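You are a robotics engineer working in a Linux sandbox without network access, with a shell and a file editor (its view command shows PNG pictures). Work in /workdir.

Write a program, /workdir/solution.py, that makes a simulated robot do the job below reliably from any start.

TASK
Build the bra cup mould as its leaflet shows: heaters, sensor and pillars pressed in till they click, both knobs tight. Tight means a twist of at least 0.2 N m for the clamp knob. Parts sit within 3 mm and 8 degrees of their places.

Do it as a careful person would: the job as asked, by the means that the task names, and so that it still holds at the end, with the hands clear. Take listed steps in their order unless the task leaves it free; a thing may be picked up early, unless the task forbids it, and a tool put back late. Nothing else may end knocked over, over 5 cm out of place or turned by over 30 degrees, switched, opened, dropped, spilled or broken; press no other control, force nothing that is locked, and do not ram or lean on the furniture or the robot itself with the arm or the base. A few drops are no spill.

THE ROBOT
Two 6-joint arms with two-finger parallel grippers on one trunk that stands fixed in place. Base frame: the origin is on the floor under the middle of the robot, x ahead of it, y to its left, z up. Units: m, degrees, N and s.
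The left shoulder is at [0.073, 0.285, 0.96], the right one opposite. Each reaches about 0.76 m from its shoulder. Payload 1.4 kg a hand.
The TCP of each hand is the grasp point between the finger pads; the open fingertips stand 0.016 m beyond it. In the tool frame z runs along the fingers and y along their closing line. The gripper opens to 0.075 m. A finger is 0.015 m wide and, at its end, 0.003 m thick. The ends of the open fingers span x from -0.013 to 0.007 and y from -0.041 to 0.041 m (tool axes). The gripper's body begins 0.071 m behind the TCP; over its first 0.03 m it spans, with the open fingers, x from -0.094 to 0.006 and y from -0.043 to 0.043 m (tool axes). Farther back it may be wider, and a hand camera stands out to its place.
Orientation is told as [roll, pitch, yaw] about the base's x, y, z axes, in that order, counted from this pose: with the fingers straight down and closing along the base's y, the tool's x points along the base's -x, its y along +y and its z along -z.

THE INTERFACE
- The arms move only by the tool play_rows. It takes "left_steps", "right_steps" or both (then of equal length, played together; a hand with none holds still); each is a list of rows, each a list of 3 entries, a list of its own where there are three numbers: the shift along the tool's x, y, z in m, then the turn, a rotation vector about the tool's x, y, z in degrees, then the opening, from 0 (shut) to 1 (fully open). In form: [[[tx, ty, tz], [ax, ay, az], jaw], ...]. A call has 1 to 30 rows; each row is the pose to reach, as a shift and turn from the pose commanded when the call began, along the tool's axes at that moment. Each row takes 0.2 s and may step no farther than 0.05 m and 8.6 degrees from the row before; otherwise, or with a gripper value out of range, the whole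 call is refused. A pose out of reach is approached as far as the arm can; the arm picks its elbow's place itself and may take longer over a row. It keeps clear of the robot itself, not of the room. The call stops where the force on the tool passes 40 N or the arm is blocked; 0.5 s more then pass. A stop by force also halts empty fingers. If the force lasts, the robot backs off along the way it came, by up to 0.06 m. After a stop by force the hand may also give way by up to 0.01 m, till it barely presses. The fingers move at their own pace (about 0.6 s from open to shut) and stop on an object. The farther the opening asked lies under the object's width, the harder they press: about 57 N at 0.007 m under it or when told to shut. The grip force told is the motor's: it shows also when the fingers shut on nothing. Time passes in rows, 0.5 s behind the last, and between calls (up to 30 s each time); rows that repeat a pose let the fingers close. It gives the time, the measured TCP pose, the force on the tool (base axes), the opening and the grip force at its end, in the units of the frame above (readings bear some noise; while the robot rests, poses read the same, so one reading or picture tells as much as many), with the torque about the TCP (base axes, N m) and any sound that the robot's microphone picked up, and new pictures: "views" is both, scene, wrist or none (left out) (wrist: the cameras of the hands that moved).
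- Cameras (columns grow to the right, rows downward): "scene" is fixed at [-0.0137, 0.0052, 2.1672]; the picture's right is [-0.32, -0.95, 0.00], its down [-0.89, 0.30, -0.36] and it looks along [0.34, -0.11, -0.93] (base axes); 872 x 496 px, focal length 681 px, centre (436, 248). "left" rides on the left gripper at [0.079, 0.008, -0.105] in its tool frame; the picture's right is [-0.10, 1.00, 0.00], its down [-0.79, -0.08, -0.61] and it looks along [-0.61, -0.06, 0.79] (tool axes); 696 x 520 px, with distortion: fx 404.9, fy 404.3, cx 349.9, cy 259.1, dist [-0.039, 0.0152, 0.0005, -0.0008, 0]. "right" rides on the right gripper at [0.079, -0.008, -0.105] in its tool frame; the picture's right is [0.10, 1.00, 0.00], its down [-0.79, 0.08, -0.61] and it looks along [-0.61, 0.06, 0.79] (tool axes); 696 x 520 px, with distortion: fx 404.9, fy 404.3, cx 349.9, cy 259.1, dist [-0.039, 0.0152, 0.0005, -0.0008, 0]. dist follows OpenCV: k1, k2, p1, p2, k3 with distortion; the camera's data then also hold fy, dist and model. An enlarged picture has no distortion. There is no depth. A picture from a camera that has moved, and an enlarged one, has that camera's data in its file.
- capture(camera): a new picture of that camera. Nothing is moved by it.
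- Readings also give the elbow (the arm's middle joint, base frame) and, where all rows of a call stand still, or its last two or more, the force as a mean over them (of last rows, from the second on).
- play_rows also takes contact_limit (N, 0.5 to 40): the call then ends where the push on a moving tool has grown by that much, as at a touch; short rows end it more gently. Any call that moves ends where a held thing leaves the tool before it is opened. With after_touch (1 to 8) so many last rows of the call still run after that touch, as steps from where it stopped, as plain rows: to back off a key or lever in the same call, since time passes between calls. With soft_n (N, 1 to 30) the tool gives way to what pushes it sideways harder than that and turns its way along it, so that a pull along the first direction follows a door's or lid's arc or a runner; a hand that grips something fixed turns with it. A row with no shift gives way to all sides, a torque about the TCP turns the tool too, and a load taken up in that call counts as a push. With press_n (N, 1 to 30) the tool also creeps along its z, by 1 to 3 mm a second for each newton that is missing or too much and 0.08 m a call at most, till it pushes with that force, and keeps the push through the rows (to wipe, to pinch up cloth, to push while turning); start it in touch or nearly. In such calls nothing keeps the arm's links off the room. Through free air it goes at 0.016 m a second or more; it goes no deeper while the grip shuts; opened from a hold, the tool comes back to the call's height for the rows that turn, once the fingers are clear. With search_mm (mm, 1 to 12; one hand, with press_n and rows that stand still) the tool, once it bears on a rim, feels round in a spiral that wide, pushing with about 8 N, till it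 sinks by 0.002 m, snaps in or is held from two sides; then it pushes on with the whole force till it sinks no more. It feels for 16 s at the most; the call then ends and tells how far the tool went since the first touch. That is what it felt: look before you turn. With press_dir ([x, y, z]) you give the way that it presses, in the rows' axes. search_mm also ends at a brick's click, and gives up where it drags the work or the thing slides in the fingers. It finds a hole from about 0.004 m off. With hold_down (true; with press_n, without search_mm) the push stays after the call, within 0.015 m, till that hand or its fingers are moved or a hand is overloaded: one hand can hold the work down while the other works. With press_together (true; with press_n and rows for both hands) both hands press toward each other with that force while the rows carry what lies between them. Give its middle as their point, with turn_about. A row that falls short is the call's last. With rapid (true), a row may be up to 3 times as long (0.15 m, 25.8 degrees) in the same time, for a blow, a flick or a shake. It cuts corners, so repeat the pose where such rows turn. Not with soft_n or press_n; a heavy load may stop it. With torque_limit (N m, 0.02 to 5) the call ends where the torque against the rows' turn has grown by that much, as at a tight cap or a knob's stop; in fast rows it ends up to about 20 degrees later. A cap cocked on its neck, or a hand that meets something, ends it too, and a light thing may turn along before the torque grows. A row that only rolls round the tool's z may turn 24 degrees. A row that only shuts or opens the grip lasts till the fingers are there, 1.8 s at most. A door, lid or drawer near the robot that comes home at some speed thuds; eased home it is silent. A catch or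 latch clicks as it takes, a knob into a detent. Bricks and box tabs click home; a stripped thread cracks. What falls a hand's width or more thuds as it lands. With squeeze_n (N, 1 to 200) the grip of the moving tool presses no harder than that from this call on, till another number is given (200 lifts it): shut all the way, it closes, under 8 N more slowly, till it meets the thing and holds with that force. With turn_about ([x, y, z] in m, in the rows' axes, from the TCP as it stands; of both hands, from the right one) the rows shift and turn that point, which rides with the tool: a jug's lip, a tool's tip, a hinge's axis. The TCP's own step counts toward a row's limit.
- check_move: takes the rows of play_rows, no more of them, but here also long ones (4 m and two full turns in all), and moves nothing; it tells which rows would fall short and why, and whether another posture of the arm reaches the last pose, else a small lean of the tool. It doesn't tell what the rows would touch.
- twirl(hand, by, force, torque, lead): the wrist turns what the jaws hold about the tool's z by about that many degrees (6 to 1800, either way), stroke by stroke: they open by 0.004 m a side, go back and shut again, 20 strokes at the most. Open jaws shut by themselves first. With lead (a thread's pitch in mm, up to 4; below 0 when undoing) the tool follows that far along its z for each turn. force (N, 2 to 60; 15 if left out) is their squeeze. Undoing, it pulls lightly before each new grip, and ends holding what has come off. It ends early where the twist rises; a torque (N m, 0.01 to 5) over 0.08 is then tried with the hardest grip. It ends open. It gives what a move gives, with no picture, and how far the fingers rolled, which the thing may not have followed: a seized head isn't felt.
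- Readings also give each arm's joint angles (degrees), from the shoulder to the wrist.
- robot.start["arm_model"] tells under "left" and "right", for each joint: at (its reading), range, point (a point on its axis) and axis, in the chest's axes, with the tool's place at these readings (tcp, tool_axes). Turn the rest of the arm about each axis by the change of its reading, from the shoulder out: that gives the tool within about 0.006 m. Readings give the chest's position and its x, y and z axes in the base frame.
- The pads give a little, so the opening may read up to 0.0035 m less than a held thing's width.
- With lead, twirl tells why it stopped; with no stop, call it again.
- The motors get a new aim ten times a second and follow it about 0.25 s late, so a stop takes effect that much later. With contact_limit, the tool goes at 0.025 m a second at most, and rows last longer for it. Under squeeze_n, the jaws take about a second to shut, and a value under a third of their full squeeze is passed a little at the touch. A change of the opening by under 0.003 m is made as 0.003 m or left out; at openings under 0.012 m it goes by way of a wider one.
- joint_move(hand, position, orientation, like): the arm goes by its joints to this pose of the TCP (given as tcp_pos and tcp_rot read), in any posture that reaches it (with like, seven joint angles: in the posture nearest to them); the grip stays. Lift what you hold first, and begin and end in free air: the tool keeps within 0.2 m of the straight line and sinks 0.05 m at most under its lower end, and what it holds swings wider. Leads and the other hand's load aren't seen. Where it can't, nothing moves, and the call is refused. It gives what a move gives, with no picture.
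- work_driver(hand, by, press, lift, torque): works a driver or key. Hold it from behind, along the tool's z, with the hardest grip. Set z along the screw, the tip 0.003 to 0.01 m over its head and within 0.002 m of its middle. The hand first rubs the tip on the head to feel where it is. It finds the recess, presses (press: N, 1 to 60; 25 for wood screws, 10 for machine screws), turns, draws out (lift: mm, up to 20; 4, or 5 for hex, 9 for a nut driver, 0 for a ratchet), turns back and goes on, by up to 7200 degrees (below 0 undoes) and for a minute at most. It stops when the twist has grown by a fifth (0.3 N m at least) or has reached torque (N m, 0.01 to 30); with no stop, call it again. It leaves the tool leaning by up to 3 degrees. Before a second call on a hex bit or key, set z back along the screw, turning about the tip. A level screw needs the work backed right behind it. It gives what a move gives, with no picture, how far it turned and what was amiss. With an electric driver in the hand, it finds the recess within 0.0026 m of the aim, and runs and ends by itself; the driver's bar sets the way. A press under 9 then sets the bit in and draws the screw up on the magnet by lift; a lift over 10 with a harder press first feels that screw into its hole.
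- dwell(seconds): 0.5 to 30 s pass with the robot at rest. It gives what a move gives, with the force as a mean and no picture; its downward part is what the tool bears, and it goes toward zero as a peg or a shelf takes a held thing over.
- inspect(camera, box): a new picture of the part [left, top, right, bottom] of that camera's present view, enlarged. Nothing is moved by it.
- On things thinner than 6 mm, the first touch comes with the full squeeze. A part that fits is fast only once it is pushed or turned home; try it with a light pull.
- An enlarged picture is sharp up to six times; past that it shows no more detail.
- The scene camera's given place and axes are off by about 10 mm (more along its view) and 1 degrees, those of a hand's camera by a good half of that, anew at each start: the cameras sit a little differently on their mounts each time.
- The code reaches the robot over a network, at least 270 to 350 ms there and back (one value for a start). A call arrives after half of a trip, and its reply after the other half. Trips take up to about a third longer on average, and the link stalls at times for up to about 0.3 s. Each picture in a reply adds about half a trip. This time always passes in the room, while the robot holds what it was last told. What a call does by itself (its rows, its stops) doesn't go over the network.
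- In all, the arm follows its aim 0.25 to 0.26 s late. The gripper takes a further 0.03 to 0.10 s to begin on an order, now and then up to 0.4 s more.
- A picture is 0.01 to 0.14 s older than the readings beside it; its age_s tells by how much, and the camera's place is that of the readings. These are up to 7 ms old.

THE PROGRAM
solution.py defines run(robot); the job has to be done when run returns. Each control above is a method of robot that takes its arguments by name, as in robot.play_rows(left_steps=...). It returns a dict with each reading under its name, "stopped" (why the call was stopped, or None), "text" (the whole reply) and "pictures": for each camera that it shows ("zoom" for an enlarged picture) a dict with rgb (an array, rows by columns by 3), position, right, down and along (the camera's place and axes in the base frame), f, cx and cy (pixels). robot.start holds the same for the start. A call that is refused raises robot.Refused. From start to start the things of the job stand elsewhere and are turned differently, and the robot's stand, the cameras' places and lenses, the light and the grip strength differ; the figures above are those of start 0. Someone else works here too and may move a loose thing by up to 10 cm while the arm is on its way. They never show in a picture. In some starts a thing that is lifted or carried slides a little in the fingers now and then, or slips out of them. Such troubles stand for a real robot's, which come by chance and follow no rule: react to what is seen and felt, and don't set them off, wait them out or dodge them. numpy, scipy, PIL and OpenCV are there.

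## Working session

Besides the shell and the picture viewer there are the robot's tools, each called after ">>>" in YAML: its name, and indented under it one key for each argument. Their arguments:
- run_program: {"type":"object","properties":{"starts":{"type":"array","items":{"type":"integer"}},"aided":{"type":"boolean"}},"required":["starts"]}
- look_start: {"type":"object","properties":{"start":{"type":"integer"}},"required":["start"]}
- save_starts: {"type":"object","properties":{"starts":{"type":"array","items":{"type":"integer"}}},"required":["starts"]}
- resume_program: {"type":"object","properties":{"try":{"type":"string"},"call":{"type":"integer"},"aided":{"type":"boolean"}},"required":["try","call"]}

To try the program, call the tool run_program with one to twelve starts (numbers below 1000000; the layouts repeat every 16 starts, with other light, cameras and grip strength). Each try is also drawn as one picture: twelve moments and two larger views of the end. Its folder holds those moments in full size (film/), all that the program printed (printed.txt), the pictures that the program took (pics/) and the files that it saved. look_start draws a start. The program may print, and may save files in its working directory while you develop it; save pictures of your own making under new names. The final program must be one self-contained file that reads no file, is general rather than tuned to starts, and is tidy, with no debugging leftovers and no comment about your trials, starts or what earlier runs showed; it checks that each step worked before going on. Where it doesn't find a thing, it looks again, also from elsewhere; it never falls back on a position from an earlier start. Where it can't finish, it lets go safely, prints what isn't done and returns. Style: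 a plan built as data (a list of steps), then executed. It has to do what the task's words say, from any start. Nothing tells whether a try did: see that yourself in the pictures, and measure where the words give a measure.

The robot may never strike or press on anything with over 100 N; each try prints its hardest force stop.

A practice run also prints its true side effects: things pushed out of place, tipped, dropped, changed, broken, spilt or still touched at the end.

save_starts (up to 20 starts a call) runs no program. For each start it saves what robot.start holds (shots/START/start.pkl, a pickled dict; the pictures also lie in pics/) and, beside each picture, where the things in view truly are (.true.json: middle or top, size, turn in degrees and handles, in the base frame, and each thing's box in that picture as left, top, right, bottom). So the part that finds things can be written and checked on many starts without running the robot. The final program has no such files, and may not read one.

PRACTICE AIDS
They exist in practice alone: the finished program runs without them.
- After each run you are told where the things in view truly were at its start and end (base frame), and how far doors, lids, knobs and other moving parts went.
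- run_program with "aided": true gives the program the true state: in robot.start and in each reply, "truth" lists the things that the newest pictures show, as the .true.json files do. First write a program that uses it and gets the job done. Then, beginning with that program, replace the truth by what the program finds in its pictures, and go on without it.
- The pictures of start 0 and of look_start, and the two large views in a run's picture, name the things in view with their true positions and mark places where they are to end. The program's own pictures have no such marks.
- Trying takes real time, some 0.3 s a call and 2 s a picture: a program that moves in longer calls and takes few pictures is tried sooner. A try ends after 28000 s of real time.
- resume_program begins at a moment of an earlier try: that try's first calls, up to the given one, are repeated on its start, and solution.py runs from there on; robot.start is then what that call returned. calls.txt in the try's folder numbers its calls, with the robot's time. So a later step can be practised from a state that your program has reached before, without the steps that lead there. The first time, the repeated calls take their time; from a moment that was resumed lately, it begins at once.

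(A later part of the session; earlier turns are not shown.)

```bash
cd /workdir; sed -n 200,400p dev/src/60_bench.py; cat dev/src/70_planning.py
```

```text
        spots = np.stack(grid(np.arange(0.1, 1.1, 0.015), np.arange(-1.0, 0.7, 0.015), [TABLE]), 1)
        self.spots = spots[self.on_table(spots, -0.03) & (self.leaflet.distance(spots) > 0.005)]
        self.bare = np.zeros(len(self.spots))

    # ---- finding the parts

    def sight(self, picture, eye, axes):
        """How well a camera like this picture's would show each spot of the table from a place."""
        rays = self.spots + 0.015 * Z - eye
        length = np.linalg.norm(rays, axis=1)
        pixels = picture.project(picture.eye + rays @ axes @ picture.place[:3, :3].T)
        return (picture.sees(pixels) * picture.sample(picture.open_view, pixels[None])[0]
                * np.clip((-rays[:, 2] / length - 0.35) / 0.35, 0, 1) * np.clip((0.6 - length) / 0.17, 0, 1))

    def scan(self, need, least):
        """Pictures from the places that show most of the spots that need a look."""
        need = need * (self.solids().distance(self.spots + 0.01 * Z) > 0)
        arm = min(self.arms, key=self.folded)
        for _ in range(24):
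            options = []
            for hand in (arm, self.other(arm)) if need.max() > 0.3 else ():
                q = viewpoints(hand, self.spots[need > 0.3], (0.3, 0.45), (0, 48), self.obstacles(hand), self.chance)
                for joints, camera in zip(q, hand.base @ forward(q) @ hand.mount):
                    gain = np.minimum(need, self.sight(self.last_pictures[hand.side], camera[:3, 3], camera[:3, :3])).sum()
                    options.append((gain / (1 + 0.08 * np.abs(joints - hand.joints).sum() + 0.6 * (hand is not arm)), hand, joints))
            if not options or max(option[0] for option in options) < least:
                return
            options.sort(key=lambda option: -option[0])
            arm = options[0][1]
            self.travel(arm, [joints for _, hand, joints in options if hand is arm], FULL_OPENING)
            picture = self.look(arm)
            shown = self.sight(picture, picture.eye, picture.place[:3, :3])
            hidden = self.solids().hide(self.spots + 0.01 * Z, picture.eye)
            need = np.maximum(0, need - shown * np.where(hidden, 0.4, 1.0))
            self.note_table(picture, arm, (shown > 0) & ~hidden)
            yield picture, arm

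    def note_table(self, picture, arm, shown):
        """Learn the table's colour, and which of its spots are bare."""
        tones = picture.sample(picture.tone, picture.project(self.spots)[None])[0]
        self.table_tones[arm.side].extend(tones[shown & self.on_table(self.spots, 0.02) & (np.ptp(tones, axis=1) < 0.35)])
        hue = np.ptp(tones - np.median(self.table_tones[arm.side], 0), axis=1)
        self.bare += shown * np.where(hue < 0.12, 1.0, -1.0)

    def detect(self, picture, arm, kind, level=TABLE):
        """Note the things of a kind that a picture shows on a level."""
        others = self.solids(self.loose(kind) + (self.loose(DIE_RACK) if kind is DIE else self.loose(DIE) * (kind is DIE_RACK)))
        points = seeds(picture, kind, level, np.median(self.table_tones[arm.side], 0))
        points = points[self.on_table(points, -0.04) & (others.distance(points) > 2 * MM)]
        points = points[~others.hide(points, picture.eye)]
        if level > TABLE:
            points = points[others.distance(points * [1, 1, 0] + level * Z) < 2 * MM]
        for fit in sightings(picture, kind, level, points[:15] if kind.tint and kind is not DIE else points, others):
            thing = Thing(kind, rested(kind, fit.pose) if kind.small else fit.pose, fit.merit)
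            hull = np.r_[skin(thing.solids), [thing.middle]]
            twins = [twin for twin in self.loose(kind) if twin.solids.distance(hull).min() < -1.5 * MM
                     or np.linalg.norm(twin.middle - thing.middle) < 0.7 * kind.size]
            if (fit.support > 0.55 and fit.count > 20 and np.mean(others.distance(hull) < -3 * MM) < 0.02
                    and all(twin.merit < fit.merit and not twin.host for twin in twins)):
                self.things = [other for other in self.things if other not in twins] + [thing]

    def surroundings(self, thing):
        """What may hide a thing in a picture."""
        return self.solids([thing] + (self.loose(DIE_RACK) if thing.kind is DIE else []))

    def place_host(self, host, picture, others=None):
        """Correct the pose of the plate or a rack by a picture; tell whether it shows there."""
        fit = fit_outline([picture], self.shape_of(host), host.pose, freedom([3, 3, 1.5], [0.2, 0.2, 0.8]), 6 * MM,
                          self.solids([host] + self.guests(host)) + (others or Solids()))
        log("host", host.kind.name, round(fit.support, 2), fit.count, mm(difference(fit.pose, host.pose)))  # dev
        if fit.support > 0.45:
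            self.set_pose(host, fit.pose)
        return fit.support > 0.45

    def locate(self, host):
        """Find the plate or a rack anew after it has moved."""
        arm, shape = self.nearest_arm(host.middle), self.shape_of(host)
        others = self.solids([host] + self.guests(host))
        offsets = np.stack(grid(*[np.arange(-0.114, 0.115, 0.006)] * 2, [0.0]), 1)
        poses = flat(host.pose, TABLE + host.kind.rests[0][0] * MM) @ rot("z", np.arange(-42, 43, 3) * DEG)
        for attempt in range(4):
            picture = self.view(arm, host.middle, 0.3 + 0.02 * attempt, attempt)
            fits = [fit_outline([picture], shape, T, slack_of(host.kind), 7 * MM, others)
                    for _, T in search_outline([picture], shape, poses, offsets, 4 * MM, 5)]
            fit = max(fits, key=lambda fit: fit.merit)
            log("locate", host.kind.name, round(fit.support, 2), fit.count, mm(difference(fit.pose, host.pose)))  # dev
            if fit.support > 0.7 - 0.05 * attempt and fit.count > 80:
                host.lost = False
                return self.set_pose(host, fit.pose)
        raise Trouble(f"the {host.kind.name} is not in sight")

    def recheck(self, thing, pictures):
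        """Correct a thing's pose by close pictures; tell whether the last one shows it there."""
        kind, others, picture = thing.kind, self.surroundings(thing), pictures[-1]
        if thing.host:
            if not self.place_host(thing.host, picture) and len(pictures) == 1:
                thing.host.lost = True
                raise Trouble(f"the {thing.host.kind.name} is not where it was")
            fit = fit_outline(pictures[-1:], kind.shape, thing.pose, freedom([1.5, 1.5, 0.5], [0.5] * 3), 3 * MM, others)
        else:
            fit = refit(pictures, kind, thing.pose, others)
            level = min((TABLE, PLATE_TOP, FRAME_TOP), key=lambda level: abs(skin(thing.solids)[:, 2].min() - level)) if kind.small else TABLE
            for guess in sightings(picture, kind, level, thing.middle[None], others)[:3] if kind.round else ():
                rival = refit(pictures, kind, guess.pose, others, tries=1)
                if rival.merit > 1.15 * fit.merit:
                    fit = rival
        last = fit_outline([picture], kind.shape, fit.pose, 0.3 * slack_of(kind), 2 * MM, others)
        log("recheck", kind.name, round(fit.support, 2), round(last.support, 2), last.count, mm(difference(fit.pose, thing.pose)))  # dev
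        shows = last.support > (0.5 if len(pictures) == 1 else 0.33)
        if shows:
            thing.merit = max(thing.merit, 1.01 * SURE)
            thing.pose = rested(kind, fit.pose) if kind.small and not thing.host else fit.pose
        return shows

    def missing(self, kind):
        return kind.count - sum(thing.kind is kind and (thing.done or thing.merit > SURE) for thing in self.things)

    def survey(self):
        """Look over the whole table, and again while something is missing."""
        kinds = (RACK, FRAME, DIE, DIE_RACK, SPRING, KNOB, SENSOR, HEATER)
        for again in range(3):
            need = np.ones(len(self.spots))
            views = list(self.scan(need, 6 + 10 * again))
            for kind in kinds:
                for picture, arm in views if self.missing(kind) > 0 else ():
                    self.detect(picture, arm, kind)
                found = sorted(self.loose(kind), key=lambda thing: -thing.merit)
                self.things = [thing for thing in self.things if thing not in found[kind.count + kind.round:]]
                if found and not kind.round:
                    found[0].pose = refit([p for p, _ in views], kind, found[0].pose, self.solids(found)).pose
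                if kind is RACK and found and not self.guests(found[0]):
                    self.rack_home = found[0].pose
                    self.things += [Thing(PILLAR, place.pose, 2 * SURE, found[0]) for place in self.seats(found[0], PILLAR)]
            log("survey", len(views), [(t.kind.name, round(t.merit, 2), (t.middle / MM).round()) for t in self.things])  # dev
            if all(self.missing(kind) <= 0 for kind in kinds if kind is not DIE_RACK):
                break
        self.unknown = Solids()

    def search(self, kind, near):
        """Look for a thing that is not where it was: first round that place, then all over."""
        distance = np.linalg.norm(self.spots[:, :2] - near[:2], axis=1)
        for need, least in ((1.0 * (distance < 0.15), 2), (np.ones(len(distance)), 8), (1.0 * (distance < 0.25), 2)):
            for picture, arm in self.scan(need, least):
                for level in (TABLE, PLATE_TOP, FRAME_TOP)[:2 + self.fitted(FRAME)]:
                    self.detect(picture, arm, kind, level)
                    if self.missing(kind) <= 0:
                        return

    def seats(self, host, kind):
        """The host's seats for a kind that are still free."""
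        places, height, depth = SEATS[host.kind, kind]
        seats = [Place(shift(x * MM, y * MM, height * MM), depth * MM, host) for x, y in places]
        taken = [guest for guest in self.guests(host) if guest.kind is kind or host is not self.mould]
        return [seat for seat in seats if all(np.linalg.norm((guest.pose - seat.pose)[:2, 3]) > 0.01 for guest in taken)]
# ------------------------------------------------------------------ choosing grasps

BACK = shift(z=-0.055)
HOVER = 0.022
LEG_COST = 2.5
NO_ZONE = np.zeros((0, 4))


def zone_gaps(solids, zone):
    """How far each ball of a zone is from some solids."""
    return solids.distance(zone[:, :3]) - zone[:, 3]


def within_reach(bench, spots):
    """Which spots of the table lie near an arm, and not behind the plate or the rack."""
    walls = sum((rack.solids for rack in bench.loose(RACK)), bench.mould.solids)
    eyes = [np.r_[arm.base[:2, 3], TABLE + 0.01] for arm in bench.arms]
    return np.any([(np.linalg.norm(spots - eye, axis=1) < 0.58) & ~walls.hide(spots + 0.01 * Z, eye) for eye in eyes], 0)


def table_places(bench, thing, rest, keep_off):
    """Bare spots of the table where a thing may rest in a certain way, the roomiest first."""
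    kind, spots = thing.kind, bench.spots
    others, low = bench.solids([thing]), keep_off[keep_off[:, 2] - keep_off[:, 3] < TABLE + 0.06]
    flawed = (bench.bare <= 0) & (thing.solids.distance(spots) > 0.025)
    gaps = np.min([others.distance(spots + 0.012 * Z, 0.1), others.distance(spots + 0.05 * Z, 0.1),
                   cKDTree(low[:, :2]).query(spots[:, :2])[0] - 0.005,
                   cKDTree(spots[flawed & (bench.on_table(spots, 0.02) | kind.round)]).query(spots)[0] + 0.015], 0)
    middles = spots[bench.on_table(spots, 0.033) & ~flawed & within_reach(bench, spots) & (gaps > 0.02)]
    rolls = rest[1] == 90
    headings = np.arange(0, 360 if kind.round else 180, 30 if rolls else 360 if kind.round else 10) * DEG
    poses = shift(*middles.T)[:, None] @ rot("z", headings)
    hull = np.unique(np.round(apply(rest_pose(*rest), skin(kind.shape.solids, 0.03))[:, :2], 2), axis=0)
    room = gaps[cKDTree(spots).query(apply(poses, np.c_[hull, np.zeros(len(hull))]))[1]].min(2)
    room[room <= 0.012] = 0
    while room.size and room.max() > 0.012:
        best = np.minimum(room, 0.06).mean(1).argmax()
        for T, gap in zip(poses[best], room[best]):
            may_roll_off = rolls and not bench.on_table(apply(T, np.outer([-0.1, 0.1], Y))).all()
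            if gap > 0.012:
                yield Place(T @ rest_pose(*rest), cost=2 * np.exp(-gap / 0.02) + 1.5 * may_roll_off + 4 * (kind is PILLAR))
        room[np.linalg.norm(middles - middles[best], axis=1) < 0.1 - 0.3 * kind.size] = 0


def free_places(bench, thing, keep_off=NO_ZONE, hosts=()):
    """Places where a thing may be put down for a while: on the table, or in free holes."""
    kind = thing.kind
    rests = {kind.rests[0], nearest_rest(kind, thing.pose)} if kind.small else kind.rests[:1]
    places = [place for rest in rests for place in table_places(bench, thing, rest, keep_off)]
    for host in [*bench.loose(RACK), *bench.loose(DIE_RACK), *hosts]:
        if (host.kind, kind) in SEATS:
            places += [replace(seat, cost=0.8) for seat in bench.seats(host, kind)
                       if np.all(zone_gaps(kind.shape.solids.at(seat.pose), keep_off) > 5 * MM)]
    return places


def sunk_depth(thing):
    """How far a thing has to be lifted till it is free of what it may sit in."""
    return SEATS[thing.host.kind, thing.kind][2] * MM + 2 * MM if thing.host else 0.02 * (thing.kind is DIE)


def stations(tools, depth):
    """The tool's poses at a place, drawn back from it, and lifted off it."""
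    return np.array([tools, tools @ BACK, raised(tools, depth + HOVER)])


def reach_costs(arm, tools, depths):
    """What it costs an arm to work with its tool at these poses, whatever stands round them."""
    costs = np.full(tools.shape[:-2], np.inf)
    tilt = np.arccos(np.clip(-tools[..., 2, 2], -1, 1))
    corners = np.c_[arm.given_mount[:3, 3], (0, 0.008, 0.012), (0, -0.008, 0.012), (-0.093, 0.02, -0.051), (-0.093, -0.02, -0.051)]
    hopeful = ((tilt < 63 * DEG) & (tools[..., 2, 3] + np.min(tools[..., 2, :3] @ corners, -1) > TABLE)
               & (np.linalg.norm(tools[..., :2, 3] - arm.base[:2, 3], axis=-1) < 0.76))
    depths = np.broadcast_to(depths, costs.shape)[hopeful]
    room = arm.room(arm.solve(stations(tools[hopeful], depths))).min(0)
    flat_view = np.maximum(0, (tools[hopeful] @ arm.mount)[:, 2, 2] + 0.5)
    costs[hopeful] = np.where(room > 3 * DEG, np.exp(-room / (8 * DEG)) + np.where(depths > 0, 1.0, 0.3)
                              * ((tilt[hopeful] / (45 * DEG)) ** 2 + flat_view), np.inf)
    return costs


def room_costs(bench, arm, thing, grasp, tools, depth, margin=1.5 * MM):
    """What it costs to work with the tool at these poses among all that stands there."""
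    costs = reach_costs(arm, tools, depth)
    balls = hand_balls(arm, grasp.opening)
    costs[np.min(tools[:, 2, :3] @ balls[:, :3].T - balls[:, 3], 1) + tools[:, 2, 3] < TABLE - 2.7 * MM + margin] = np.inf
    hopeful = np.flatnonzero(np.isfinite(costs))
    if len(hopeful):
        tools = tools[hopeful]
        poses = np.r_[stations(tools, depth), [tools @ shift(z=-0.025), raised(tools, depth / 2 + 0.008)]]
        gaps = clearance(arm, arm.solve(poses.reshape(-1, 4, 4)), bench.obstacles(arm, [thing]), balls).reshape(len(poses), -1).min(0)
        costs[hopeful] += np.where(gaps > margin - 0.7 * MM, 2.5 * np.exp(-np.maximum(gaps, 0) / (3.5 * MM)), np.inf)
    return costs


def makeshift_grasps(bench, thing, count=5000):
    """A few grasps, drawn by chance, that just get hold of a small thing where it is awkward to reach."""
    kind, axis, lying = thing.kind, thing.pose[:3, 2], abs(thing.pose[2, 2]) < 0.5
    heading, tilt, roll = bench.chance.uniform([-180, 0, -32], [180, 60, 32], (count, 3)).T * DEG
    tools = tool_axes(heading, tilt, roll * lying)
    along, climbs = np.abs(tools[:, :3, 1] @ axis), np.abs(tools[:, 2, :3]).T
    widths = 2 * kind.radius * np.sqrt(1 - along ** 2) + kind.length * along
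    openings = np.round(widths + bench.chance.choice([9 * MM, 14 * MM], count), 3)
    spots = np.where(along > 0.8, kind.length / 2, kind.middle) if lying else kind.length / 2 + np.sign(axis[2]) * (kind.length / 2 - 5 * MM)
    points = thing.pose[:3, 3] + np.outer(spots * np.ones(count), axis)
    bites = np.minimum((points[:, 2] - TABLE - 6 * MM * climbs[0] - (openings / 2 + 3 * MM) * climbs[1] + 2 * MM * climbs[1]) / climbs[2], 6 * MM)
    tools = shift(*points.T) @ tools @ shift(-1 * MM, 0, bites - 16 * MM)
    fees = 1 + 3 * climbs[1] + 2 * along * np.sqrt(1 - along ** 2) - 100 * bites
    grasps = []
    for arm in bench.arms:
        costs = np.where((bites > 0) & (openings < FULL_OPENING), fees + reach_costs(arm, tools, 0.0), np.inf)
        hopeful = np.flatnonzero(np.isfinite(costs))
        for k in hopeful[np.argsort(costs[hopeful] + bench.chance.uniform(0, 1, len(hopeful)))][:200]:
            grasp = Grasp(inverse(thing.pose) @ tools[k], widths[k], openings[k], fees[k] + 1, firm=False)
            if len(grasps) < 12 and np.isfinite(room_costs(bench, arm, thing, grasp, tools[k, None], 0.0)[0]):
                grasps.append(grasp)
    return grasps


@dataclass
class Leg:
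    """The first carry on a thing's way to one of some goals.

    stands tell the whole way: for each taking and each putting the arm, the grasp and the place.
    """
    thing: Thing
    goals: list
    stands: list
    spin: np.ndarray
    cost: float

    def __post_init__(self):
        self.arm, self.grasp, self.place = self.stands[1]
        self.last = len(self.stands) == 2

    def zones(self):
        """For each stand, balls that fill the room which the hand and the thing need there."""
        for number, (arm, grasp, place) in enumerate(self.stands):
            balls = hand_balls(arm, grasp.opening)
            load = skin(self.thing.kind.shape.solids.at(place.pose)) if number else np.zeros((0, 3))
            yield np.vstack([np.c_[apply(T, balls[:, :3]), balls[:, 3]] for T in stations(place.tool(grasp), place.depth)]
                            + [np.c_[load, np.zeros(len(load))]])


def plan_leg(bench, thing, goals, stops=(), makeshifts=()):
    """The first leg of the cheapest way that takes a thing to one of the goals, perhaps by way of stops."""
    kind, grasps = thing.kind, [*thing.kind.grasps, *makeshifts]
    places = [Place(thing.pose, sunk_depth(thing)), *goals, *stops]
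    poses, depths, fees = (np.array([getattr(place, name) for place in places]) for name in ("pose", "depth", "cost"))
    tools = poses[:, None, None] @ (kind.spins @ np.array([grasp.pose for grasp in grasps])[:, None])
    ways = list(itertools.product(bench.arms, grasps))
    costs = np.concatenate([reach_costs(arm, tools, depths[:, None, None]) for arm in bench.arms], 1)
    costs[np.ix_((np.abs(poses[:, 2, 2] - poses[0, 2, 2]) > 0.5) | (depths > 0), [not grasp.firm for _, grasp in ways])] = np.inf
    way_fees = LEG_COST + np.array([grasp.cost for _, grasp in ways])
    is_goal = np.array([False] + [True] * len(goals) + [False] * len(stops))
    checked = set()
    for _ in range(600):
        best, ahead = costs.min(2), np.where(is_goal, 0.0, np.inf)
        for _ in range(4):
            arrival = best + (ahead + fees)[:, None]
            departure = best + arrival[1:].min(0) + way_fees
            ahead = np.where(is_goal, 0.0, departure.min(1))
        if not np.isfinite(ahead[0]):
            return None
        chain, at = [], 0
        while not is_goal[at] and len(chain) < 8:
            way = departure[at].argmin()
            chain += [(at, way), (at := 1 + arrival[1:, way].argmin(), way)]
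        if checked.issuperset(chain):
            log("plan", kind.name, round(ahead[0], 1), len(checked), " ".join(f"{at}{ways[w][0].side[0]}{w % len(grasps)}:{best[at, w]:.1f}" for at, w in chain))  # dev
            spins = [kind.spins[costs[link].argmin()] for link in chain]
            stands = [(*ways[way], places[at].spun(spin)) for (at, way), spin in zip(chain, spins)]
            return Leg(thing, goals, stands, spins[0], ahead[0])
        for at, way in set(chain) - checked:
            costs[at, way] = room_costs(bench, ways[way][0], thing, ways[way][1], tools[at, way % len(grasps)], depths[at])
            checked.add((at, way))
    return None


def cheapest(legs):
    return min(filter(None, legs), key=lambda leg: leg.cost, default=None)


def plan_carry(bench, things, goals):
    """The first leg that takes one of the things toward a goal: straight there, unless that is awkward."""
    leg = cheapest(plan_leg(bench, thing, goals) for thing in things if goals)
    if goals and (leg is None or leg.cost > 2 * LEG_COST + 1.5):
        hosts = [bench.mould] if goals[0].host is bench.mould and things[0].kind in SNAPS else []
        stops = {thing: free_places(bench, thing, hosts=hosts) for thing in things}
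        leg = cheapest(plan_leg(bench, thing, goals, stops[thing]) for thing in things)
        if leg is None:
            leg = cheapest(plan_leg(bench, thing, goals, stops[thing], makeshift_grasps(bench, thing))
                           for thing in things if thing.kind.small and not thing.host)
    return leg
```

```bash
cd /workdir; cat dev/src/80_handling.py
```

```text
# ------------------------------------------------------------------ taking and putting

PECKS = np.array([(0, 0)] * 3 + [(radius * np.cos(2.4 * k), radius * np.sin(2.4 * k))
                                 for k, radius in enumerate(np.linspace(0.7, 3.2, 21))]) * MM


def approach(bench, leg):
    """Look, and plan anew where needed, till a hand stands right before the thing; give the leg."""
    thing, pictures = leg.thing, []
    for _ in range(5):
        arm, tool = leg.arm, thing.pose @ leg.spin @ leg.grasp.pose
        before = arm.reach(tool @ BACK)
        if pictures:
            bench.travel(arm, [before], leg.grasp.opening)
            pictures.append(bench.look(arm))
        else:
            pictures.append(bench.view(arm, thing.middle, 0.17 + thing.kind.size, like=before))
        if not bench.recheck(thing, pictures):
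            thing.lost = True
            raise Trouble(f"the {thing.kind.name} is not where it was")
        tools = thing.pose @ thing.kind.spins @ leg.grasp.pose
        changes = np.linalg.norm(difference(tools, tool) * np.repeat([1, 0.03], 3), axis=1)
        nearest = changes.argmin()
        if changes[nearest] > 6 * MM or not np.isfinite(room_costs(bench, arm, thing, leg.grasp, tools[nearest, None], 0.0, 0.0)[0]):
            leg = plan_carry(bench, [thing], leg.goals)
            if leg is None:
                raise Trouble(f"no grasp takes the {thing.kind.name} to its place")
        else:
            leg.spin = thing.kind.spins[nearest]
            if len(pictures) > 1:
                return leg
    raise Trouble(f"the {thing.kind.name} does not show plainly")


def seize(leg):
    """Close the fingers on a thing that lies before the hand."""
    thing, arm, grasp = leg.thing, leg.arm, leg.grasp
    tool = thing.pose @ leg.spin @ grasp.pose
    near_table = lowest(arm, arm.solve(tool), hand_balls(arm, grasp.opening)) < TABLE + 3 * MM
    arm.settle(tool @ shift(z=-0.025), 2.5 * MM)
    arm.line(raised(tool, -0.5 * MM * near_table), 0.006, learn=not near_table)
    if arm.miss(tool) > 2 * MM:
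        arm.line(raised(tool, -0.5 * MM * near_table), learn=False)
    off = difference(inverse(arm.tool) @ tool @ inverse(grasp.pose), inverse(grasp.pose))
    log("seize", thing.kind.name, arm.side, "miss", mm(difference(inverse(tool) @ arm.tool, np.eye(4))), "tilt", round(np.arccos(-tool[2, 2]) / DEG))  # dev
    arm.grasp = grasp
    if arm.miss(tool) > 7 * MM:
        thing.lost = True
        raise Trouble(f"the hand does not get to the {thing.kind.name}")
    width = arm.grip(0, squeeze_n=thing.kind.squeeze if grasp.firm else 15)
    if abs(width - grasp.width + 1 * MM) > 3.5 * MM if grasp.firm else width < 4 * MM:
        thing.lost = True
        raise Trouble(f"the fingers missed the {thing.kind.name}")
    arm.held, arm.grasp = thing, replace(grasp, pose=inverse(moved(inverse(grasp.pose), off * [1, 0, 1, 0, 1, 0])), width=width)


def holds(arm):
    return arm.held is not None and arm.width > 0.45 * min(arm.grasp.width, 16 * MM)


def check_hold(arm):
    if not holds(arm):
        raise Trouble(f"the {arm.held.kind.name} has slipped out")


def held_pose(arm):
    return arm.tool @ inverse(arm.grasp.pose)


def lift(arm):
    thing, arm.loaded = arm.held, True
    height = sunk_depth(thing) + HOVER
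    thing.host, thing.placed = None, False
    arm.line(raised(arm.tool, height), 0.006)
    check_hold(arm)


def sight_held(arm, picture):
    """Correct the held thing's pose in the hand by a picture; where it has slid, seek it farther off."""
    kind, tool, start = arm.held.kind, arm.tool, held_pose(arm)
    shape, picture = (SPRING_SHADOW, picture.blue_things()) if kind is SPRING else (kind.shape, picture)
    pads = tool @ shift(z=8 * MM) @ rot("y", -34 * DEG)
    slack, mask = ([2, 0.7, 0.5], [0.5, 1, 0.5]) if kind.small else ([3, 2, 3], [3, 3, 3]), None
    leans, depths, rolls = np.arange(-30, 31, 5 if kind is DIE else 3), np.arange(-8, 9, 4), np.arange(-18, 19, 6) if kind is DIE else [0]
    end_on = kind.small and abs(start[:3, 2] @ pads[:3, 2]) > 0.85
    if end_on or kind is SPRING:
        # A coil, or a part seen from its end, shows neither its lean nor its depth.
        slack, leans, depths = ([2, 0.7, 0.05], [0.05] * 3), [0], [0]
    if end_on and kind is not SPRING:
        mask = box((-0.03, 0), (-0.03, 0.03), (-0.022, -0.02)).at(pose(start[:3, 3] + kind.length * start[:3, 2], pads[:3, :3]))

    def fitted(T):
        twists = freedom(*slack, pads[:3, :3])
        twists[:3, 3:] = np.cross(twists[3:, 3:].T, T[:3, 3] - pads[:3, 3]).T
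        return fit_outline([picture], shape, T, twists, (3 if kind.small else 6) * MM, mask)

    fit = fitted(start)
    if fit.support < 0.65:
        x, y, z = np.multiply(grid(rolls, leans, rolls), DEG)
        poses = pads @ rot("x", x) @ rot("y", y) @ rot("z", z) @ inverse(pads) @ start
        offsets = np.stack(grid(np.arange(-8, 9, 2), [0], depths), 1) * MM @ pads[:3, :3].T
        rival = max((fitted(T) for _, T in search_outline([picture], shape, poses, offsets, 2 * MM, 5)), key=lambda fit: fit.merit)
        fit = rival if rival.support > max(fit.support + 0.15, 0.6) and rival.merit > fit.merit else fit
    log("held", kind.name, round(fit.support, 2), fit.count, mm(difference(inverse(tool) @ fit.pose, inverse(arm.grasp.pose))))  # dev
    if fit.support > 0.45:
        arm.grasp = replace(arm.grasp, pose=inverse(fit.pose) @ tool)


def lookout(bench, arm, place):
    """A posture over a place; a pin is held a little aside there, so that it does not hide its hole."""
    over = place.tool(arm.grasp, place.depth + HOVER)
    if place.host and arm.held.kind in SNAPS:
        q = arm.solve(over @ shift(y=np.array([-0.014, 0.014])))
        q = q[arm.room(q) > DEG]
        gaps = clearance(arm, q, bench.obstacles(arm), laden_balls(arm, arm.width))
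        if np.any(gaps > 5 * MM):
            return q[gaps.argmax()]
    return arm.reach(over)


def take_aim(bench, arm, place):
    """Look at the held thing and at its seat."""
    check_hold(arm)
    picture = bench.look(arm)
    sight_held(arm, picture)
    if place.host and not bench.place_host(place.host, picture, arm.held.kind.shape.solids.at(held_pose(arm))):
        place.host.lost = True
        raise Trouble(f"the {place.host.kind.name} is not where it was")


def bring(bench, arm, place):
    """Carry the held thing to just over a place; give that place, spun to suit the hand."""
    thing = arm.held
    for attempt in range(4):
        costs = room_costs(bench, arm, thing, arm.grasp, place.pose @ thing.kind.spins @ arm.grasp.pose, place.depth, 0.0)
        if attempt and np.isfinite(costs[0]) and arm.miss(place.tool(arm.grasp, place.depth + HOVER)) < 22 * MM:
            return place
        if not np.isfinite(costs.min()):
            break
        place = place.spun(thing.kind.spins[costs.argmin()])
        bench.travel(arm, [lookout(bench, arm, place)])
        if arm.grasp.firm:
            take_aim(bench, arm, place)
    raise Trouble(f"the {thing.kind.name} can not be brought to its place as it is held")


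def height_over(arm, place):
    """How far the held thing still is over its place."""
    return held_pose(arm)[2, 3] - place.pose[2, 3]


def insert(bench, arm, place):
    """Peck with the held thing round its seat till it goes in.

    A picture leaves the seat's distance in doubt. The height at which a peck meets the rim settles it.
    """
    drift, touches = np.zeros(2), []
    for count, offset in enumerate(PECKS):
        if count % 8 == 7:
            arm.line(arm.base @ forward(lookout(bench, arm, place)))
            take_aim(bench, arm, place)
        mouth = raised(place.pose, place.depth)
        if count % 8 == 7 or not count:
            arm.line(raised(mouth, 14 * MM) @ arm.grasp.pose)
        if touches:
            sight = mouth[:3, 3] - (mouth @ arm.grasp.pose @ arm.mount)[:3, 3]
            sight = np.r_[sight[:2] * 0.7 * arm.held.kind.round / min(sight[2], -0.05), 1.0]
            mouth = shift(*sight * np.clip(np.percentile(touches[-6:], 70) - mouth[2, 3], -3 * MM, 3 * MM)) @ mouth
        aim = shift(*offset - drift) @ mouth @ arm.grasp.pose
        arm.line(raised(aim, 7 * MM), learn=not count)
        for depths, forces, least in (([-3, 0, 3, 4], [0, 0, 1, 3], 2.0 * MM), ([7, 10, 10], [4, 7, 8], min(0.55 * place.depth, 4.3 * MM))):
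            arm.push([raised(aim, -depth * MM) for depth in depths], np.outer(forces, -Z))
            check_hold(arm)
            off = (held_pose(arm) - mouth)[:3, 3]
            log("peck", count, (off / MM).round(1), "drift", (drift / MM).round(1))  # dev
            if -off[2] < least:
                break
        else:
            return
        touches.append(held_pose(arm)[2, 3])
        drift = np.clip(drift + (off[:2] - offset) / min(count + 3, 6), -4 * MM, 4 * MM)
        arm.push(between(arm.tool, raised(arm.tool, 7 * MM - off[2]), 2), np.zeros((2, 3)))
    raise Trouble(f"the {arm.held.kind.name} does not find its seat")


def lower(arm, place, force):
    """Take the held thing straight down to its place, and lean on it there."""
    height = max(height_over(arm, place), 0.0) + 1.5 * MM
    count = int(height / (4 * MM)) + 1
    poses = between(arm.tool, raised(arm.tool, -height), count)
    arm.push(np.r_[poses, poses[-1:]], np.outer(np.full(count + 1, force), -Z))


def lay(arm, place):
    """Take the held thing down to the table without leaning on it, for that would set it rolling."""
    arm.line(place.tool(arm.grasp, 8 * MM))
    for _ in range(3):
        arm.line(raised(arm.tool, 0.5 * MM - height_over(arm, place)), 0.004, learn=False)
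        if height_over(arm, place) < 2.5 * MM:
            break


def press(arm, forces):
    """Push down in ever harder pulses till something clicks; tell whether it did.

    A hard push takes the command so far from the tool that the robot may call it a block and end it.
    """
    for force in forces:
        if "snap" not in arm.heard:
            pulse = np.r_[np.linspace(7, force, 4), force, np.linspace(force, 4, 4)]
            with contextlib.suppress(Trouble):
                arm.push([arm.tool] * len(pulse), np.outer(pulse, -Z))
            log("press", force, arm.heard, arm.reply["stopped"], (arm.tool[:3, 3] / MM).round(1))  # dev
    return "snap" in arm.heard


def release(bench, arm, place=None):
    """Open the fingers and draw the hand back."""
    thing = arm.held
    arm.relax()
    if thing:
        bench.set_pose(thing, place.pose if place else held_pose(arm))
        thing.host = place and place.host
    arm.held = None
    arm.grip(arm.grasp.opening, squeeze_n=200)
    arm.line(arm.tool @ BACK, 0.008)


def put(bench, arm, place, for_good=False):
    """Bring the held thing to a place and leave it there; a pin that is to stay is pressed in."""
    thing = arm.held
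    place = bring(bench, arm, place)
    arm.heard = ""
    try:
        if place.host:
            insert(bench, arm, place)
            lower(arm, place, 4.0)
        else:
            lay(arm, place)
    except Trouble:
        if "snap" not in arm.heard:
            arm.line(raised(arm.tool, max(0.0, place.depth + HOVER - height_over(arm, place))))
            raise
    if place.host is bench.mould:
        thing.done = thing.kind in SNAPS and press(arm, (12, 18, 23, 27) * for_good)
        thing.placed = for_good or thing.done
    log("put", thing.kind.name, "height", round(height_over(arm, place) / MM, 1), "heard", arm.heard)  # dev
    release(bench, arm, place)


def carry(bench, leg):
    """Do a first leg, or a better one once the thing shows plainly; tell whether it ended at a goal."""
    leg = approach(bench, leg)
    seize(leg)
    lift(leg.arm)
    put(bench, leg.arm, leg.place, leg.last)
    return leg.last or leg.thing.done


def set_down(bench, arm):
    """Put the held thing down somewhere safe: as it rests, or else just as it is held."""
    thing = arm.held
    sight_held(arm, bench.look(arm))
    places = free_places(bench, thing)
    resting = len(places)
    turned = pose([0, 0, 0], held_pose(arm)[:3, :3])
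    drop = -apply(turned @ arm.grasp.pose, laden_balls(arm, arm.grasp.opening)[:, :3])[:, 2].min() + 4 * MM
    spots = np.unique([(place.pose @ shift(z=thing.kind.middle))[:2, 3].round(3) for place in places if not place.host], axis=0)
    places += [Place(shift(*spot, TABLE + drop) @ rot("z", heading * DEG) @ turned, cost=6.0)
               for spot in spots for heading in range(0, 360, 30)]
    tools = np.array([place.pose @ thing.kind.spins @ arm.grasp.pose for place in places])
    costs = reach_costs(arm, tools, np.array([[place.depth] for place in places])).min(1) + [place.cost for place in places]
    for k in np.argsort(costs + bench.chance.uniform(0, 1, len(costs)))[:np.isfinite(costs).sum()]:
        if np.isfinite(room_costs(bench, arm, thing, arm.grasp, tools[k], places[k].depth).min()):
            put(bench, arm, places[k])
            thing.lost = k >= resting
            return
    raise Trouble(f"there is no room to put the {thing.kind.name} down")


def press_home(bench, thing):
    """Press a pin that stands in its hole with the shut fingertips; tell whether it clicked."""
    top = thing.pose @ shift(z=thing.kind.length)
    options = []
    for arm, lean in itertools.product(bench.arms, range(-30, 51, 10)):
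        tips = Grasp(tool_axes(0, lean * DEG) @ shift(-1.5 * MM - 5 * MM * np.sign(lean), 0, -16 * MM), 0.0, 0.0)
        tools = top @ thing.kind.spins @ tips.pose
        costs = room_costs(bench, arm, thing, tips, tools, 5 * MM) + bench.chance.uniform(0, 0.3)
        options.append((costs.min(), arm, tools[costs.argmin()]))
    cost, arm, tool = min(options, key=lambda option: option[0])
    if not np.isfinite(cost):
        raise Trouble(f"no hand gets at the {thing.kind.name} to press it")
    tool = inverse(thing.pose) @ tool
    bench.travel(arm, [arm.reach(raised(thing.pose @ tool, 27 * MM))], 0.0)
    bench.place_host(bench.mould, bench.look(arm))
    tool = thing.pose @ tool
    arm.heard = ""
    arm.line(raised(tool, 12 * MM))
    arm.settle(raised(tool, 5 * MM))
    arm.push([raised(tool, 2 * MM), tool], np.outer([1, 4], -Z))
    clicked = press(arm, (16, 24, 30, 36))
    log("pressed", thing.kind.name, clicked, mm(difference(arm.tool, tool)))  # dev
    arm.relax()
    arm.line(raised(tool, 27 * MM))
    return clicked
```

```bash
cd /workdir; cat dev/src/82_room.py dev/src/85_knobs.py dev/src/90_plan.py
```

```text
# ------------------------------------------------------------------ making room


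def move(bench, things, choices, keep_off=NO_ZONE, depth=0):
    """Take one of the things to a goal, by way of stops and making room where needed; give that thing.

    choices gives lists of goals, the best list first.
    """
    for _ in range(12):
        leg = next(filter(None, (plan_carry(bench, things, goals) for goals in choices())), None)
        if leg is None and depth < 3:
            leg = make_room(bench, things, choices, keep_off, depth)
        elif leg is None:
            break
        if leg:
            things = [leg.thing]
            if carry(bench, leg):
                return leg.thing
    raise Trouble(f"the {things[0].kind.name} does not get to its place")


def move_aside(bench, thing, keep_off=NO_ZONE, depth=0):
    move(bench, [thing], lambda: [free_places(bench, thing, keep_off)], keep_off, depth)


def make_room(bench, things, choices, keep_off, depth):
    """Shift one thing that bars the way, a small one rather than a large one; where none does, give the leg."""
    parts = [thing for thing in bench.things if thing.kind in PARTS and not (thing.placed or thing.done)]
    small, racks = [part for part in parts if part.kind.small], bench.loose(RACK)
    for movable in (small, small + racks, parts + racks):
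        legs = []
        for thing in things:
            with bench.supposing([other for other in movable if other not in (thing, thing.host)]):
                legs.append(plan_carry(bench, [thing], choices()[-1]))
        leg = cheapest(legs)
        if leg:
            break
    else:
        raise Trouble(f"no grasp takes a {things[0].kind.name} to its place")
    zones, others = list(leg.zones()), [other for other in movable if other not in (leg.thing, leg.thing.host)]
    keep_off = np.vstack([keep_off, *zones])
    for zone in zones:
        gaps = {other: zone_gaps(other.solids, zone).min() for other in others}
        log("room", leg.thing.kind.name, {o.kind.name + str(k): round(g / MM) for k, (o, g) in enumerate(gaps.items()) if g < 6 * MM})  # dev
        if any(gaps.get(rack, 1.0) < 2 * MM for rack in racks):
            return shift_rack(bench, racks[0], zone, keep_off, depth)
        if min(gaps.values(), default=1.0) < 2 * MM:
            return move_aside(bench, min(gaps, key=gaps.get), keep_off, depth + 1)
    return leg


def dragged(T, point, way):
    """The pose in which the rack ends when a point of it is led along a way."""
    for step in [way / 8] * 8:
        lever = (point - T[:3, 3]) * [1, 1, 0]
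        T = shift(*point + step) @ rot("z", np.cross(lever, step)[2] / (0.07 ** 2 + lever @ lever)) @ shift(*-point) @ T
        point = point + step
    return T


def shift_rack(bench, rack, zone, keep_off, depth):
    """Drag the rack out of a zone by one of its pillars, so little that it stays at its place."""
    small = [thing for thing in bench.things if thing.kind.small and not thing.host]
    fixed, hull = bench.solids([rack, *bench.guests(rack), *small]), skin(RACK.shape.solids, 0.012)
    least = min(fixed.distance(apply(rack.pose, hull)).min(), 4 * MM)
    options = []
    for pillar in bench.guests(rack):
        for heading, length in itertools.product(np.arange(0, 360, 30) * DEG, (0.02, 0.032, 0.045, 0.06, 0.075)):
            way = length * np.array([np.cos(heading), np.sin(heading), 0])
            T = dragged(rack.pose, pillar.middle, way)
            off, sweep = difference(T, bench.rack_home), apply(between(rack.pose, T, 3), hull).reshape(-1, 3)
            if (pillar.kind is PILLAR and np.linalg.norm(off[:2]) < 0.038 and abs(off[5]) < 20 * DEG
                    and fixed.distance(sweep).min() >= least):
                gap = min(zone_gaps(RACK.shape.solids.at(T), zone).min(), 0.015)
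                swept = [thing for thing in small if thing.solids.distance(sweep).min()
                         < min(6 * MM, thing.solids.distance(apply(rack.pose, hull)).min() - MM)]
                options.append((gap - 0.003 * len(swept) - 0.05 * length, gap, pillar, way, swept, sweep))
    for _, gap, pillar, way, swept, sweep in sorted(options, key=lambda option: -option[0])[:12]:
        with bench.supposing(set(bench.guests(rack)) - {pillar}):
            arrives = plan_leg(bench, pillar, [Place(raised(shift(*way) @ pillar.pose, 0.0))])
        leg = arrives and plan_leg(bench, pillar, [Place(pillar.pose)])
        if leg and gap > zone_gaps(rack.solids, zone).min() + MM:
            log("drag", (way / MM).round(), "gap", round(gap / MM, 1), "swept", len(swept))  # dev
            for thing in swept:
                move_aside(bench, thing, np.r_[keep_off, np.c_[sweep, np.zeros(len(sweep))]], depth + 1)
            return drag(bench, leg, way)
    raise Trouble("the rack can not be shifted out of the way")


def drag(bench, leg, way):
    """Lead a pillar along a way while it stands in the rack, and look where the rack has got to."""
    leg = approach(bench, leg)
    arm, rack, start = leg.arm, leg.thing.host, leg.thing.middle
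    seize(leg)
    rack.lost, tool = True, arm.tool
    try:
        poses = between(tool, shift(*way) @ tool, int(np.linalg.norm(way) / 0.004))
        arm.push(poses, np.outer(np.ones(len(poses)), 3 * unit(way)))
    finally:
        bench.set_pose(rack, dragged(rack.pose, start, (arm.tool - tool)[:3, 3] * [1, 1, 0]))
        release(bench, arm, Place(inverse(rack.pose) @ leg.thing.pose, host=rack))
    bench.locate(rack)


def fetch_strays(bench):
    """Fetch the parts that no hand would get at any more once their turn has come."""
    built = []
    for kind in PARTS:
        built += [Thing(kind, seat.pose) for seat in bench.seats(bench.mould, kind)]
        for thing in bench.loose(kind) if kind.small else ():
            with bench.supposing([other for other in bench.things if other.kind.small and other is not thing and not other.done], built):
                easy = (thing.host or any(np.isfinite(room_costs(bench, arm, thing, grasp, thing.pose @ kind.spins @ grasp.pose, 0.0, 5 * MM).min())
                                          for arm in bench.arms for grasp in kind.grasps) or len(makeshift_grasps(bench, thing)) > 10)
            if not easy and thing.merit > SURE:
                log("stray", kind.name, (thing.middle / MM).round())  # dev
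                move_aside(bench, thing)
# ------------------------------------------------------------------ turning the knobs


PITCH = 1.25 * MM
TIGHT = 0.3  # by how much the twist has to grow, in N m


def swing(bench, arm, knob, grasp):
    """The tool's poses, seen from a knob, through which a grasp has room to turn it clockwise."""
    tools = rot("z", -np.arange(0, 720, 6) * DEG) @ grasp.pose
    q = arm.solve(flat(knob.pose, FRAME_TOP) @ tools)
    balls = hand_balls(arm, grasp.opening)
    free = arm.room(q) > 6 * DEG
    free[free] = clearance(arm, q[free], bench.obstacles(arm, [knob]), balls[balls[:, 2] < -0.01]) > 3 * MM
    runs = np.split(np.arange(len(q)), np.flatnonzero(np.diff(free)) + 1)
    return tools[max((run for run in runs if free[run[0]]), key=len, default=[])]


def plan_strokes(bench, knob):
    """The arm and grasp that turn a knob best, and the tool's poses of one stroke."""
    options = []
    for arm, grasp in itertools.product(bench.arms, KNOB.grasps):
        tools = swing(bench, arm, knob, grasp)[1:-1]
        tools = tools[max(0, len(tools) - 24) // 2:][:24]
        if len(tools) > 3:
            cost = room_costs(bench, arm, knob, grasp, knob.pose @ tools[None, len(tools) // 2], 0.0)[0]
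            options.append((cost + grasp.cost + 60 / len(tools) + bench.chance.uniform(0, 0.3), arm, grasp, tools))
    if not options or not np.isfinite(min(option[0] for option in options)):
        raise Trouble("no hand has room to turn the knob")
    return min(options, key=lambda option: option[0])[1:]


def knob_gap(bench, arm, knob):
    """Look how far a knob still is over the frame."""
    picture = bench.look(arm)
    bench.place_host(bench.mould, picture)
    fit = fit_outline([picture], KNOB.shape, knob.pose, freedom([0.7, 0.7, 2], [0.1] * 3), 3 * MM, bench.solids([knob, bench.mould]))
    if fit.support > 0.45:
        knob.pose = raised(knob.pose, fit.pose[2, 3] - knob.pose[2, 3])
    log("knob", round(fit.support, 2), round((inverse(bench.mould.pose) @ knob.pose)[2, 3] / MM, 1))  # dev
    return (inverse(bench.mould.pose) @ knob.pose)[2, 3] - (FRAME_TOP - PLATE_TOP)


def tighten(bench, knob):
    """Turn a knob stroke by stroke till it is down and tight; the squeeze limits the twist."""
    arm, grasp, tools = plan_strokes(bench, knob)
    middle, turns = len(tools) // 2, (len(tools) - 1) * 6 / 360
    arm.grasp = grasp
    bench.travel(arm, [arm.reach(knob.pose @ tools[middle] @ BACK)], grasp.opening)
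    gap = knob_gap(bench, arm, knob)
    arm.line(knob.pose @ tools[middle], 0.008)
    twists, squeeze = [], 30
    for stroke in range(int(12 / turns)):
        arm.follow(arm.reach(knob.pose @ tools[len(tools) if stroke else middle::-1]), learn=False)
        if abs(arm.grip(0, squeeze_n=squeeze) - grasp.width) > 6 * MM:
            raise Trouble("the fingers missed the knob")
        arm.push(knob.pose @ tools, np.outer(np.full(len(tools), 2), -Z))
        twists.append(arm.reply[arm.side + "_torque"][2])
        log("stroke", stroke, arm.side, len(tools), squeeze, arm.width, twists[-1], arm.heard)  # dev
        arm.grip(grasp.opening)
        advance = np.clip(gap, 0, turns * PITCH)
        knob.pose, gap = raised(knob.pose, -advance), gap - advance
        grown = np.array(twists[-2:]) - min(np.median(twists), 0.15)
        tight = stroke > 0 and grown.min() > TIGHT
        if tight or stroke % 8 == 7:
            gap = knob_gap(bench, arm, knob)
        if tight and gap < 3.5 * MM:
            break
        if stroke > 0 and 0.5 * TIGHT < grown.min() and grown[-1] <= TIGHT:
            squeeze += 8
    arm.follow(arm.reach(knob.pose @ tools[:middle - 1:-1]), learn=False)
    arm.line(arm.tool @ BACK, 0.008)
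    return tight and gap < 3.5 * MM
# ------------------------------------------------------------------ the job


def get_ready(bench):
    """Find the plate, and by it learn each arm's errors and where the leaflet and the table stand."""
    for arm in bench.arms[::-1]:
        arm.resync()
        bench.fold(arm)
    if not bench.mould:
        bench.find_plate(bench.arms[0])
    bench.find_leaflet([picture for arm in bench.arms for picture in bench.calibrate(arm)])


def candidates(bench, kind):
    """The parts of a kind that may be taken next, first those on the plate; a missing one is looked for."""
    for _ in range(2):
        things = bench.loose(kind)
        astray = [thing for thing in things if np.all(np.abs(apply(inverse(bench.mould.pose), thing.middle[None])[0, :2]) < [0.08, 0.138])]
        if things:
            return astray or [thing for thing in things if thing.merit > SURE] or things
        bench.search(kind, bench.mould.middle)
    raise Trouble(f"no {kind.name} is in sight")


def seat_choices(bench, kind):
    """The free seats of a kind in the mould: the farthest alone, then all."""
    seats = sorted(bench.seats(bench.mould, kind), key=lambda seat: -np.linalg.norm((seat.pose - bench.arms[0].base)[:2, 3]))
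    return [seats[:1], seats][:len(seats)]


def shows_seated(bench, thing, picture):
    """Whether a picture shows a part in its seat; where it shows a little off, that is noted."""
    with bench.supposing([thing]):
        seat = inverse(bench.mould.pose) @ thing.pose
        bench.place_host(bench.mould, picture, thing.solids)
    thing.pose, others = bench.mould.pose @ seat, bench.solids([thing])
    if thing.kind is SPRING:
        points = apply(thing.pose, np.outer(np.linspace(0.006, 0.04, 12), Z)) + 0.009 * unit((picture.eye - thing.middle) * [1, 1, 0])
        pixels = picture.project(points)
        pixels = pixels[picture.sees(pixels) & ~(others + picture.screen).hide(points, picture.eye)]
        log("sits", "spring", len(pixels), picture.sample(picture.blueness, pixels[None]).mean() if len(pixels) else 0)  # dev
        return len(pixels) > 4 and picture.sample(picture.blueness, pixels[None]).mean() > 0.5
    twists = freedom([1, 1, 4], [1, 1, 0.1]) if thing.kind.small else freedom([2, 2, 3], [3, 3, 1])
    fit = fit_outline([picture], thing.kind.shape, thing.pose, twists, 5 * MM, others)
    off = (fit.pose - thing.pose)[:3, :] @ [0, 0, thing.kind.length / 2, 1]
    tilt = angle_between(fit.pose[:3, 2], thing.pose[:3, 2])
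    log("sits", thing.kind.name, round(fit.support, 2), fit.count, (off / MM).round(1), round(tilt / DEG, 1))  # dev
    return (fit.support > 0.5 and fit.count > 12 and np.linalg.norm(off[:2]) < 3 * MM and off[2] < (7 if thing.kind.small else 3) * MM
            and tilt < (2 if thing.kind is FRAME else 5) * DEG)


def sits_well(bench, thing):
    """Look whether a part sits in its seat: from where the hand is, then from elsewhere."""
    arm = bench.nearest_arm(thing.middle)
    for attempt in range(4):
        near = not attempt and not bench.folded(arm) and thing.kind is not FRAME
        picture = bench.look(arm) if near else bench.view(arm, thing.middle, 0.14 + thing.kind.size + 0.03 * attempt, attempt / 2)
        if shows_seated(bench, thing, picture):
            return True
    return False


def fit_part(bench, kind, count):
    """Fit parts of a kind to the mould till so many are done."""
    while bench.fitted(kind) < count:
        thing = next((thing for thing in bench.loose(kind) if thing.placed), None)
        thing = thing or move(bench, candidates(bench, kind), lambda: seat_choices(bench, kind))
        if thing.done:
            continue
        if not sits_well(bench, thing):
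            thing.placed, thing.host, thing.lost = False, None, True
            raise Trouble(f"the {kind.name} is not in its seat")
        thing.done = press_home(bench, thing) if kind in SNAPS else tighten(bench, thing) if kind is KNOB else True
        if not thing.done:
            thing.placed = bench.chance.random() < 0.5
            raise Trouble(f"the {kind.name} is not home")
    if count == kind.count:
        bench.things = [thing for thing in bench.things if thing not in bench.loose(kind)]


def withdraw(bench, arm):
    """Open a hand that is close to something, and draw it back the freest way."""
    opening = max(arm.grasp.opening if arm.grasp else 0.0, arm.opening)
    balls, solids = hand_balls(arm, opening), bench.obstacles(arm)
    arm.relax()
    if clearance(arm, arm.joints[None], solids, balls)[0] < 0.015 or lowest(arm, arm.joints, balls) < TABLE + 0.03:
        arm.grip(opening, squeeze_n=200)
        q = arm.solve(np.array([arm.tool @ BACK, raised(arm.tool, 0.05), raised(arm.tool @ shift(z=-0.02), 0.02)]))
        q = q[arm.room(q) > 0]
        if len(q):
            arm.line(arm.base @ forward(q[np.minimum(clearance(arm, q, solids, balls), 0.008).argmax()]), 0.008)


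def free_hands(bench):
    """Leave both hands empty and clear of the work."""
    for arm in bench.arms:
        if holds(arm):
            set_down(bench, arm)
        elif arm.held:
            arm.held.pose, arm.held.lost, arm.held = flat(held_pose(arm), TABLE), True, None
        withdraw(bench, arm)


def recover(bench):
    """After a trouble, free the hands and look for what has gone astray."""
    free_hands(bench)
    for thing in [thing for thing in bench.things if thing.lost]:
        if thing.kind not in PARTS:
            bench.locate(thing)
            continue
        bench.things.remove(thing)
        if bench.missing(thing.kind) > 0:
            bench.search(thing.kind, thing.middle)


def fold_arms(bench):
    for arm in bench.arms:
        bench.fold(arm)


@dataclass
class Step:
    name: str
    action: callable
    arguments: tuple = ()
    tries: int = 8


PLAN = [Step("find the plate", get_ready, tries=3),
        Step("find the parts", Bench.survey, tries=3),
        Step("fetch the parts that lie out of the way", fetch_strays),
        *(Step(f"fit {kind.name} {number} of {kind.count}", fit_part, (kind, number))
          for kind in PARTS for number in range(1, kind.count + 1)),
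        Step("take the hands clear", fold_arms)]


def attempt(bench, step):
    """Do a step, and try again after a trouble; tell whether it was done."""
    for number in range(step.tries):
        try:
            if number:
                recover(bench)
            step.action(bench, *step.arguments)
            return True
        except Trouble as trouble:
            print(f"{step.name}: {trouble}")
            note_trouble(bench, step, trouble)  # dev
    return False


def run(robot):
    bench = Bench(robot)
    for number, step in enumerate(PLAN):
        if not attempt(bench, step):
            for ending in (free_hands, fold_arms):
                with contextlib.suppress(Trouble):
                    ending(bench)
            print("Not done:", ", ".join(step.name for step in PLAN[number:]))
            return
    print("The mould is built.")
```

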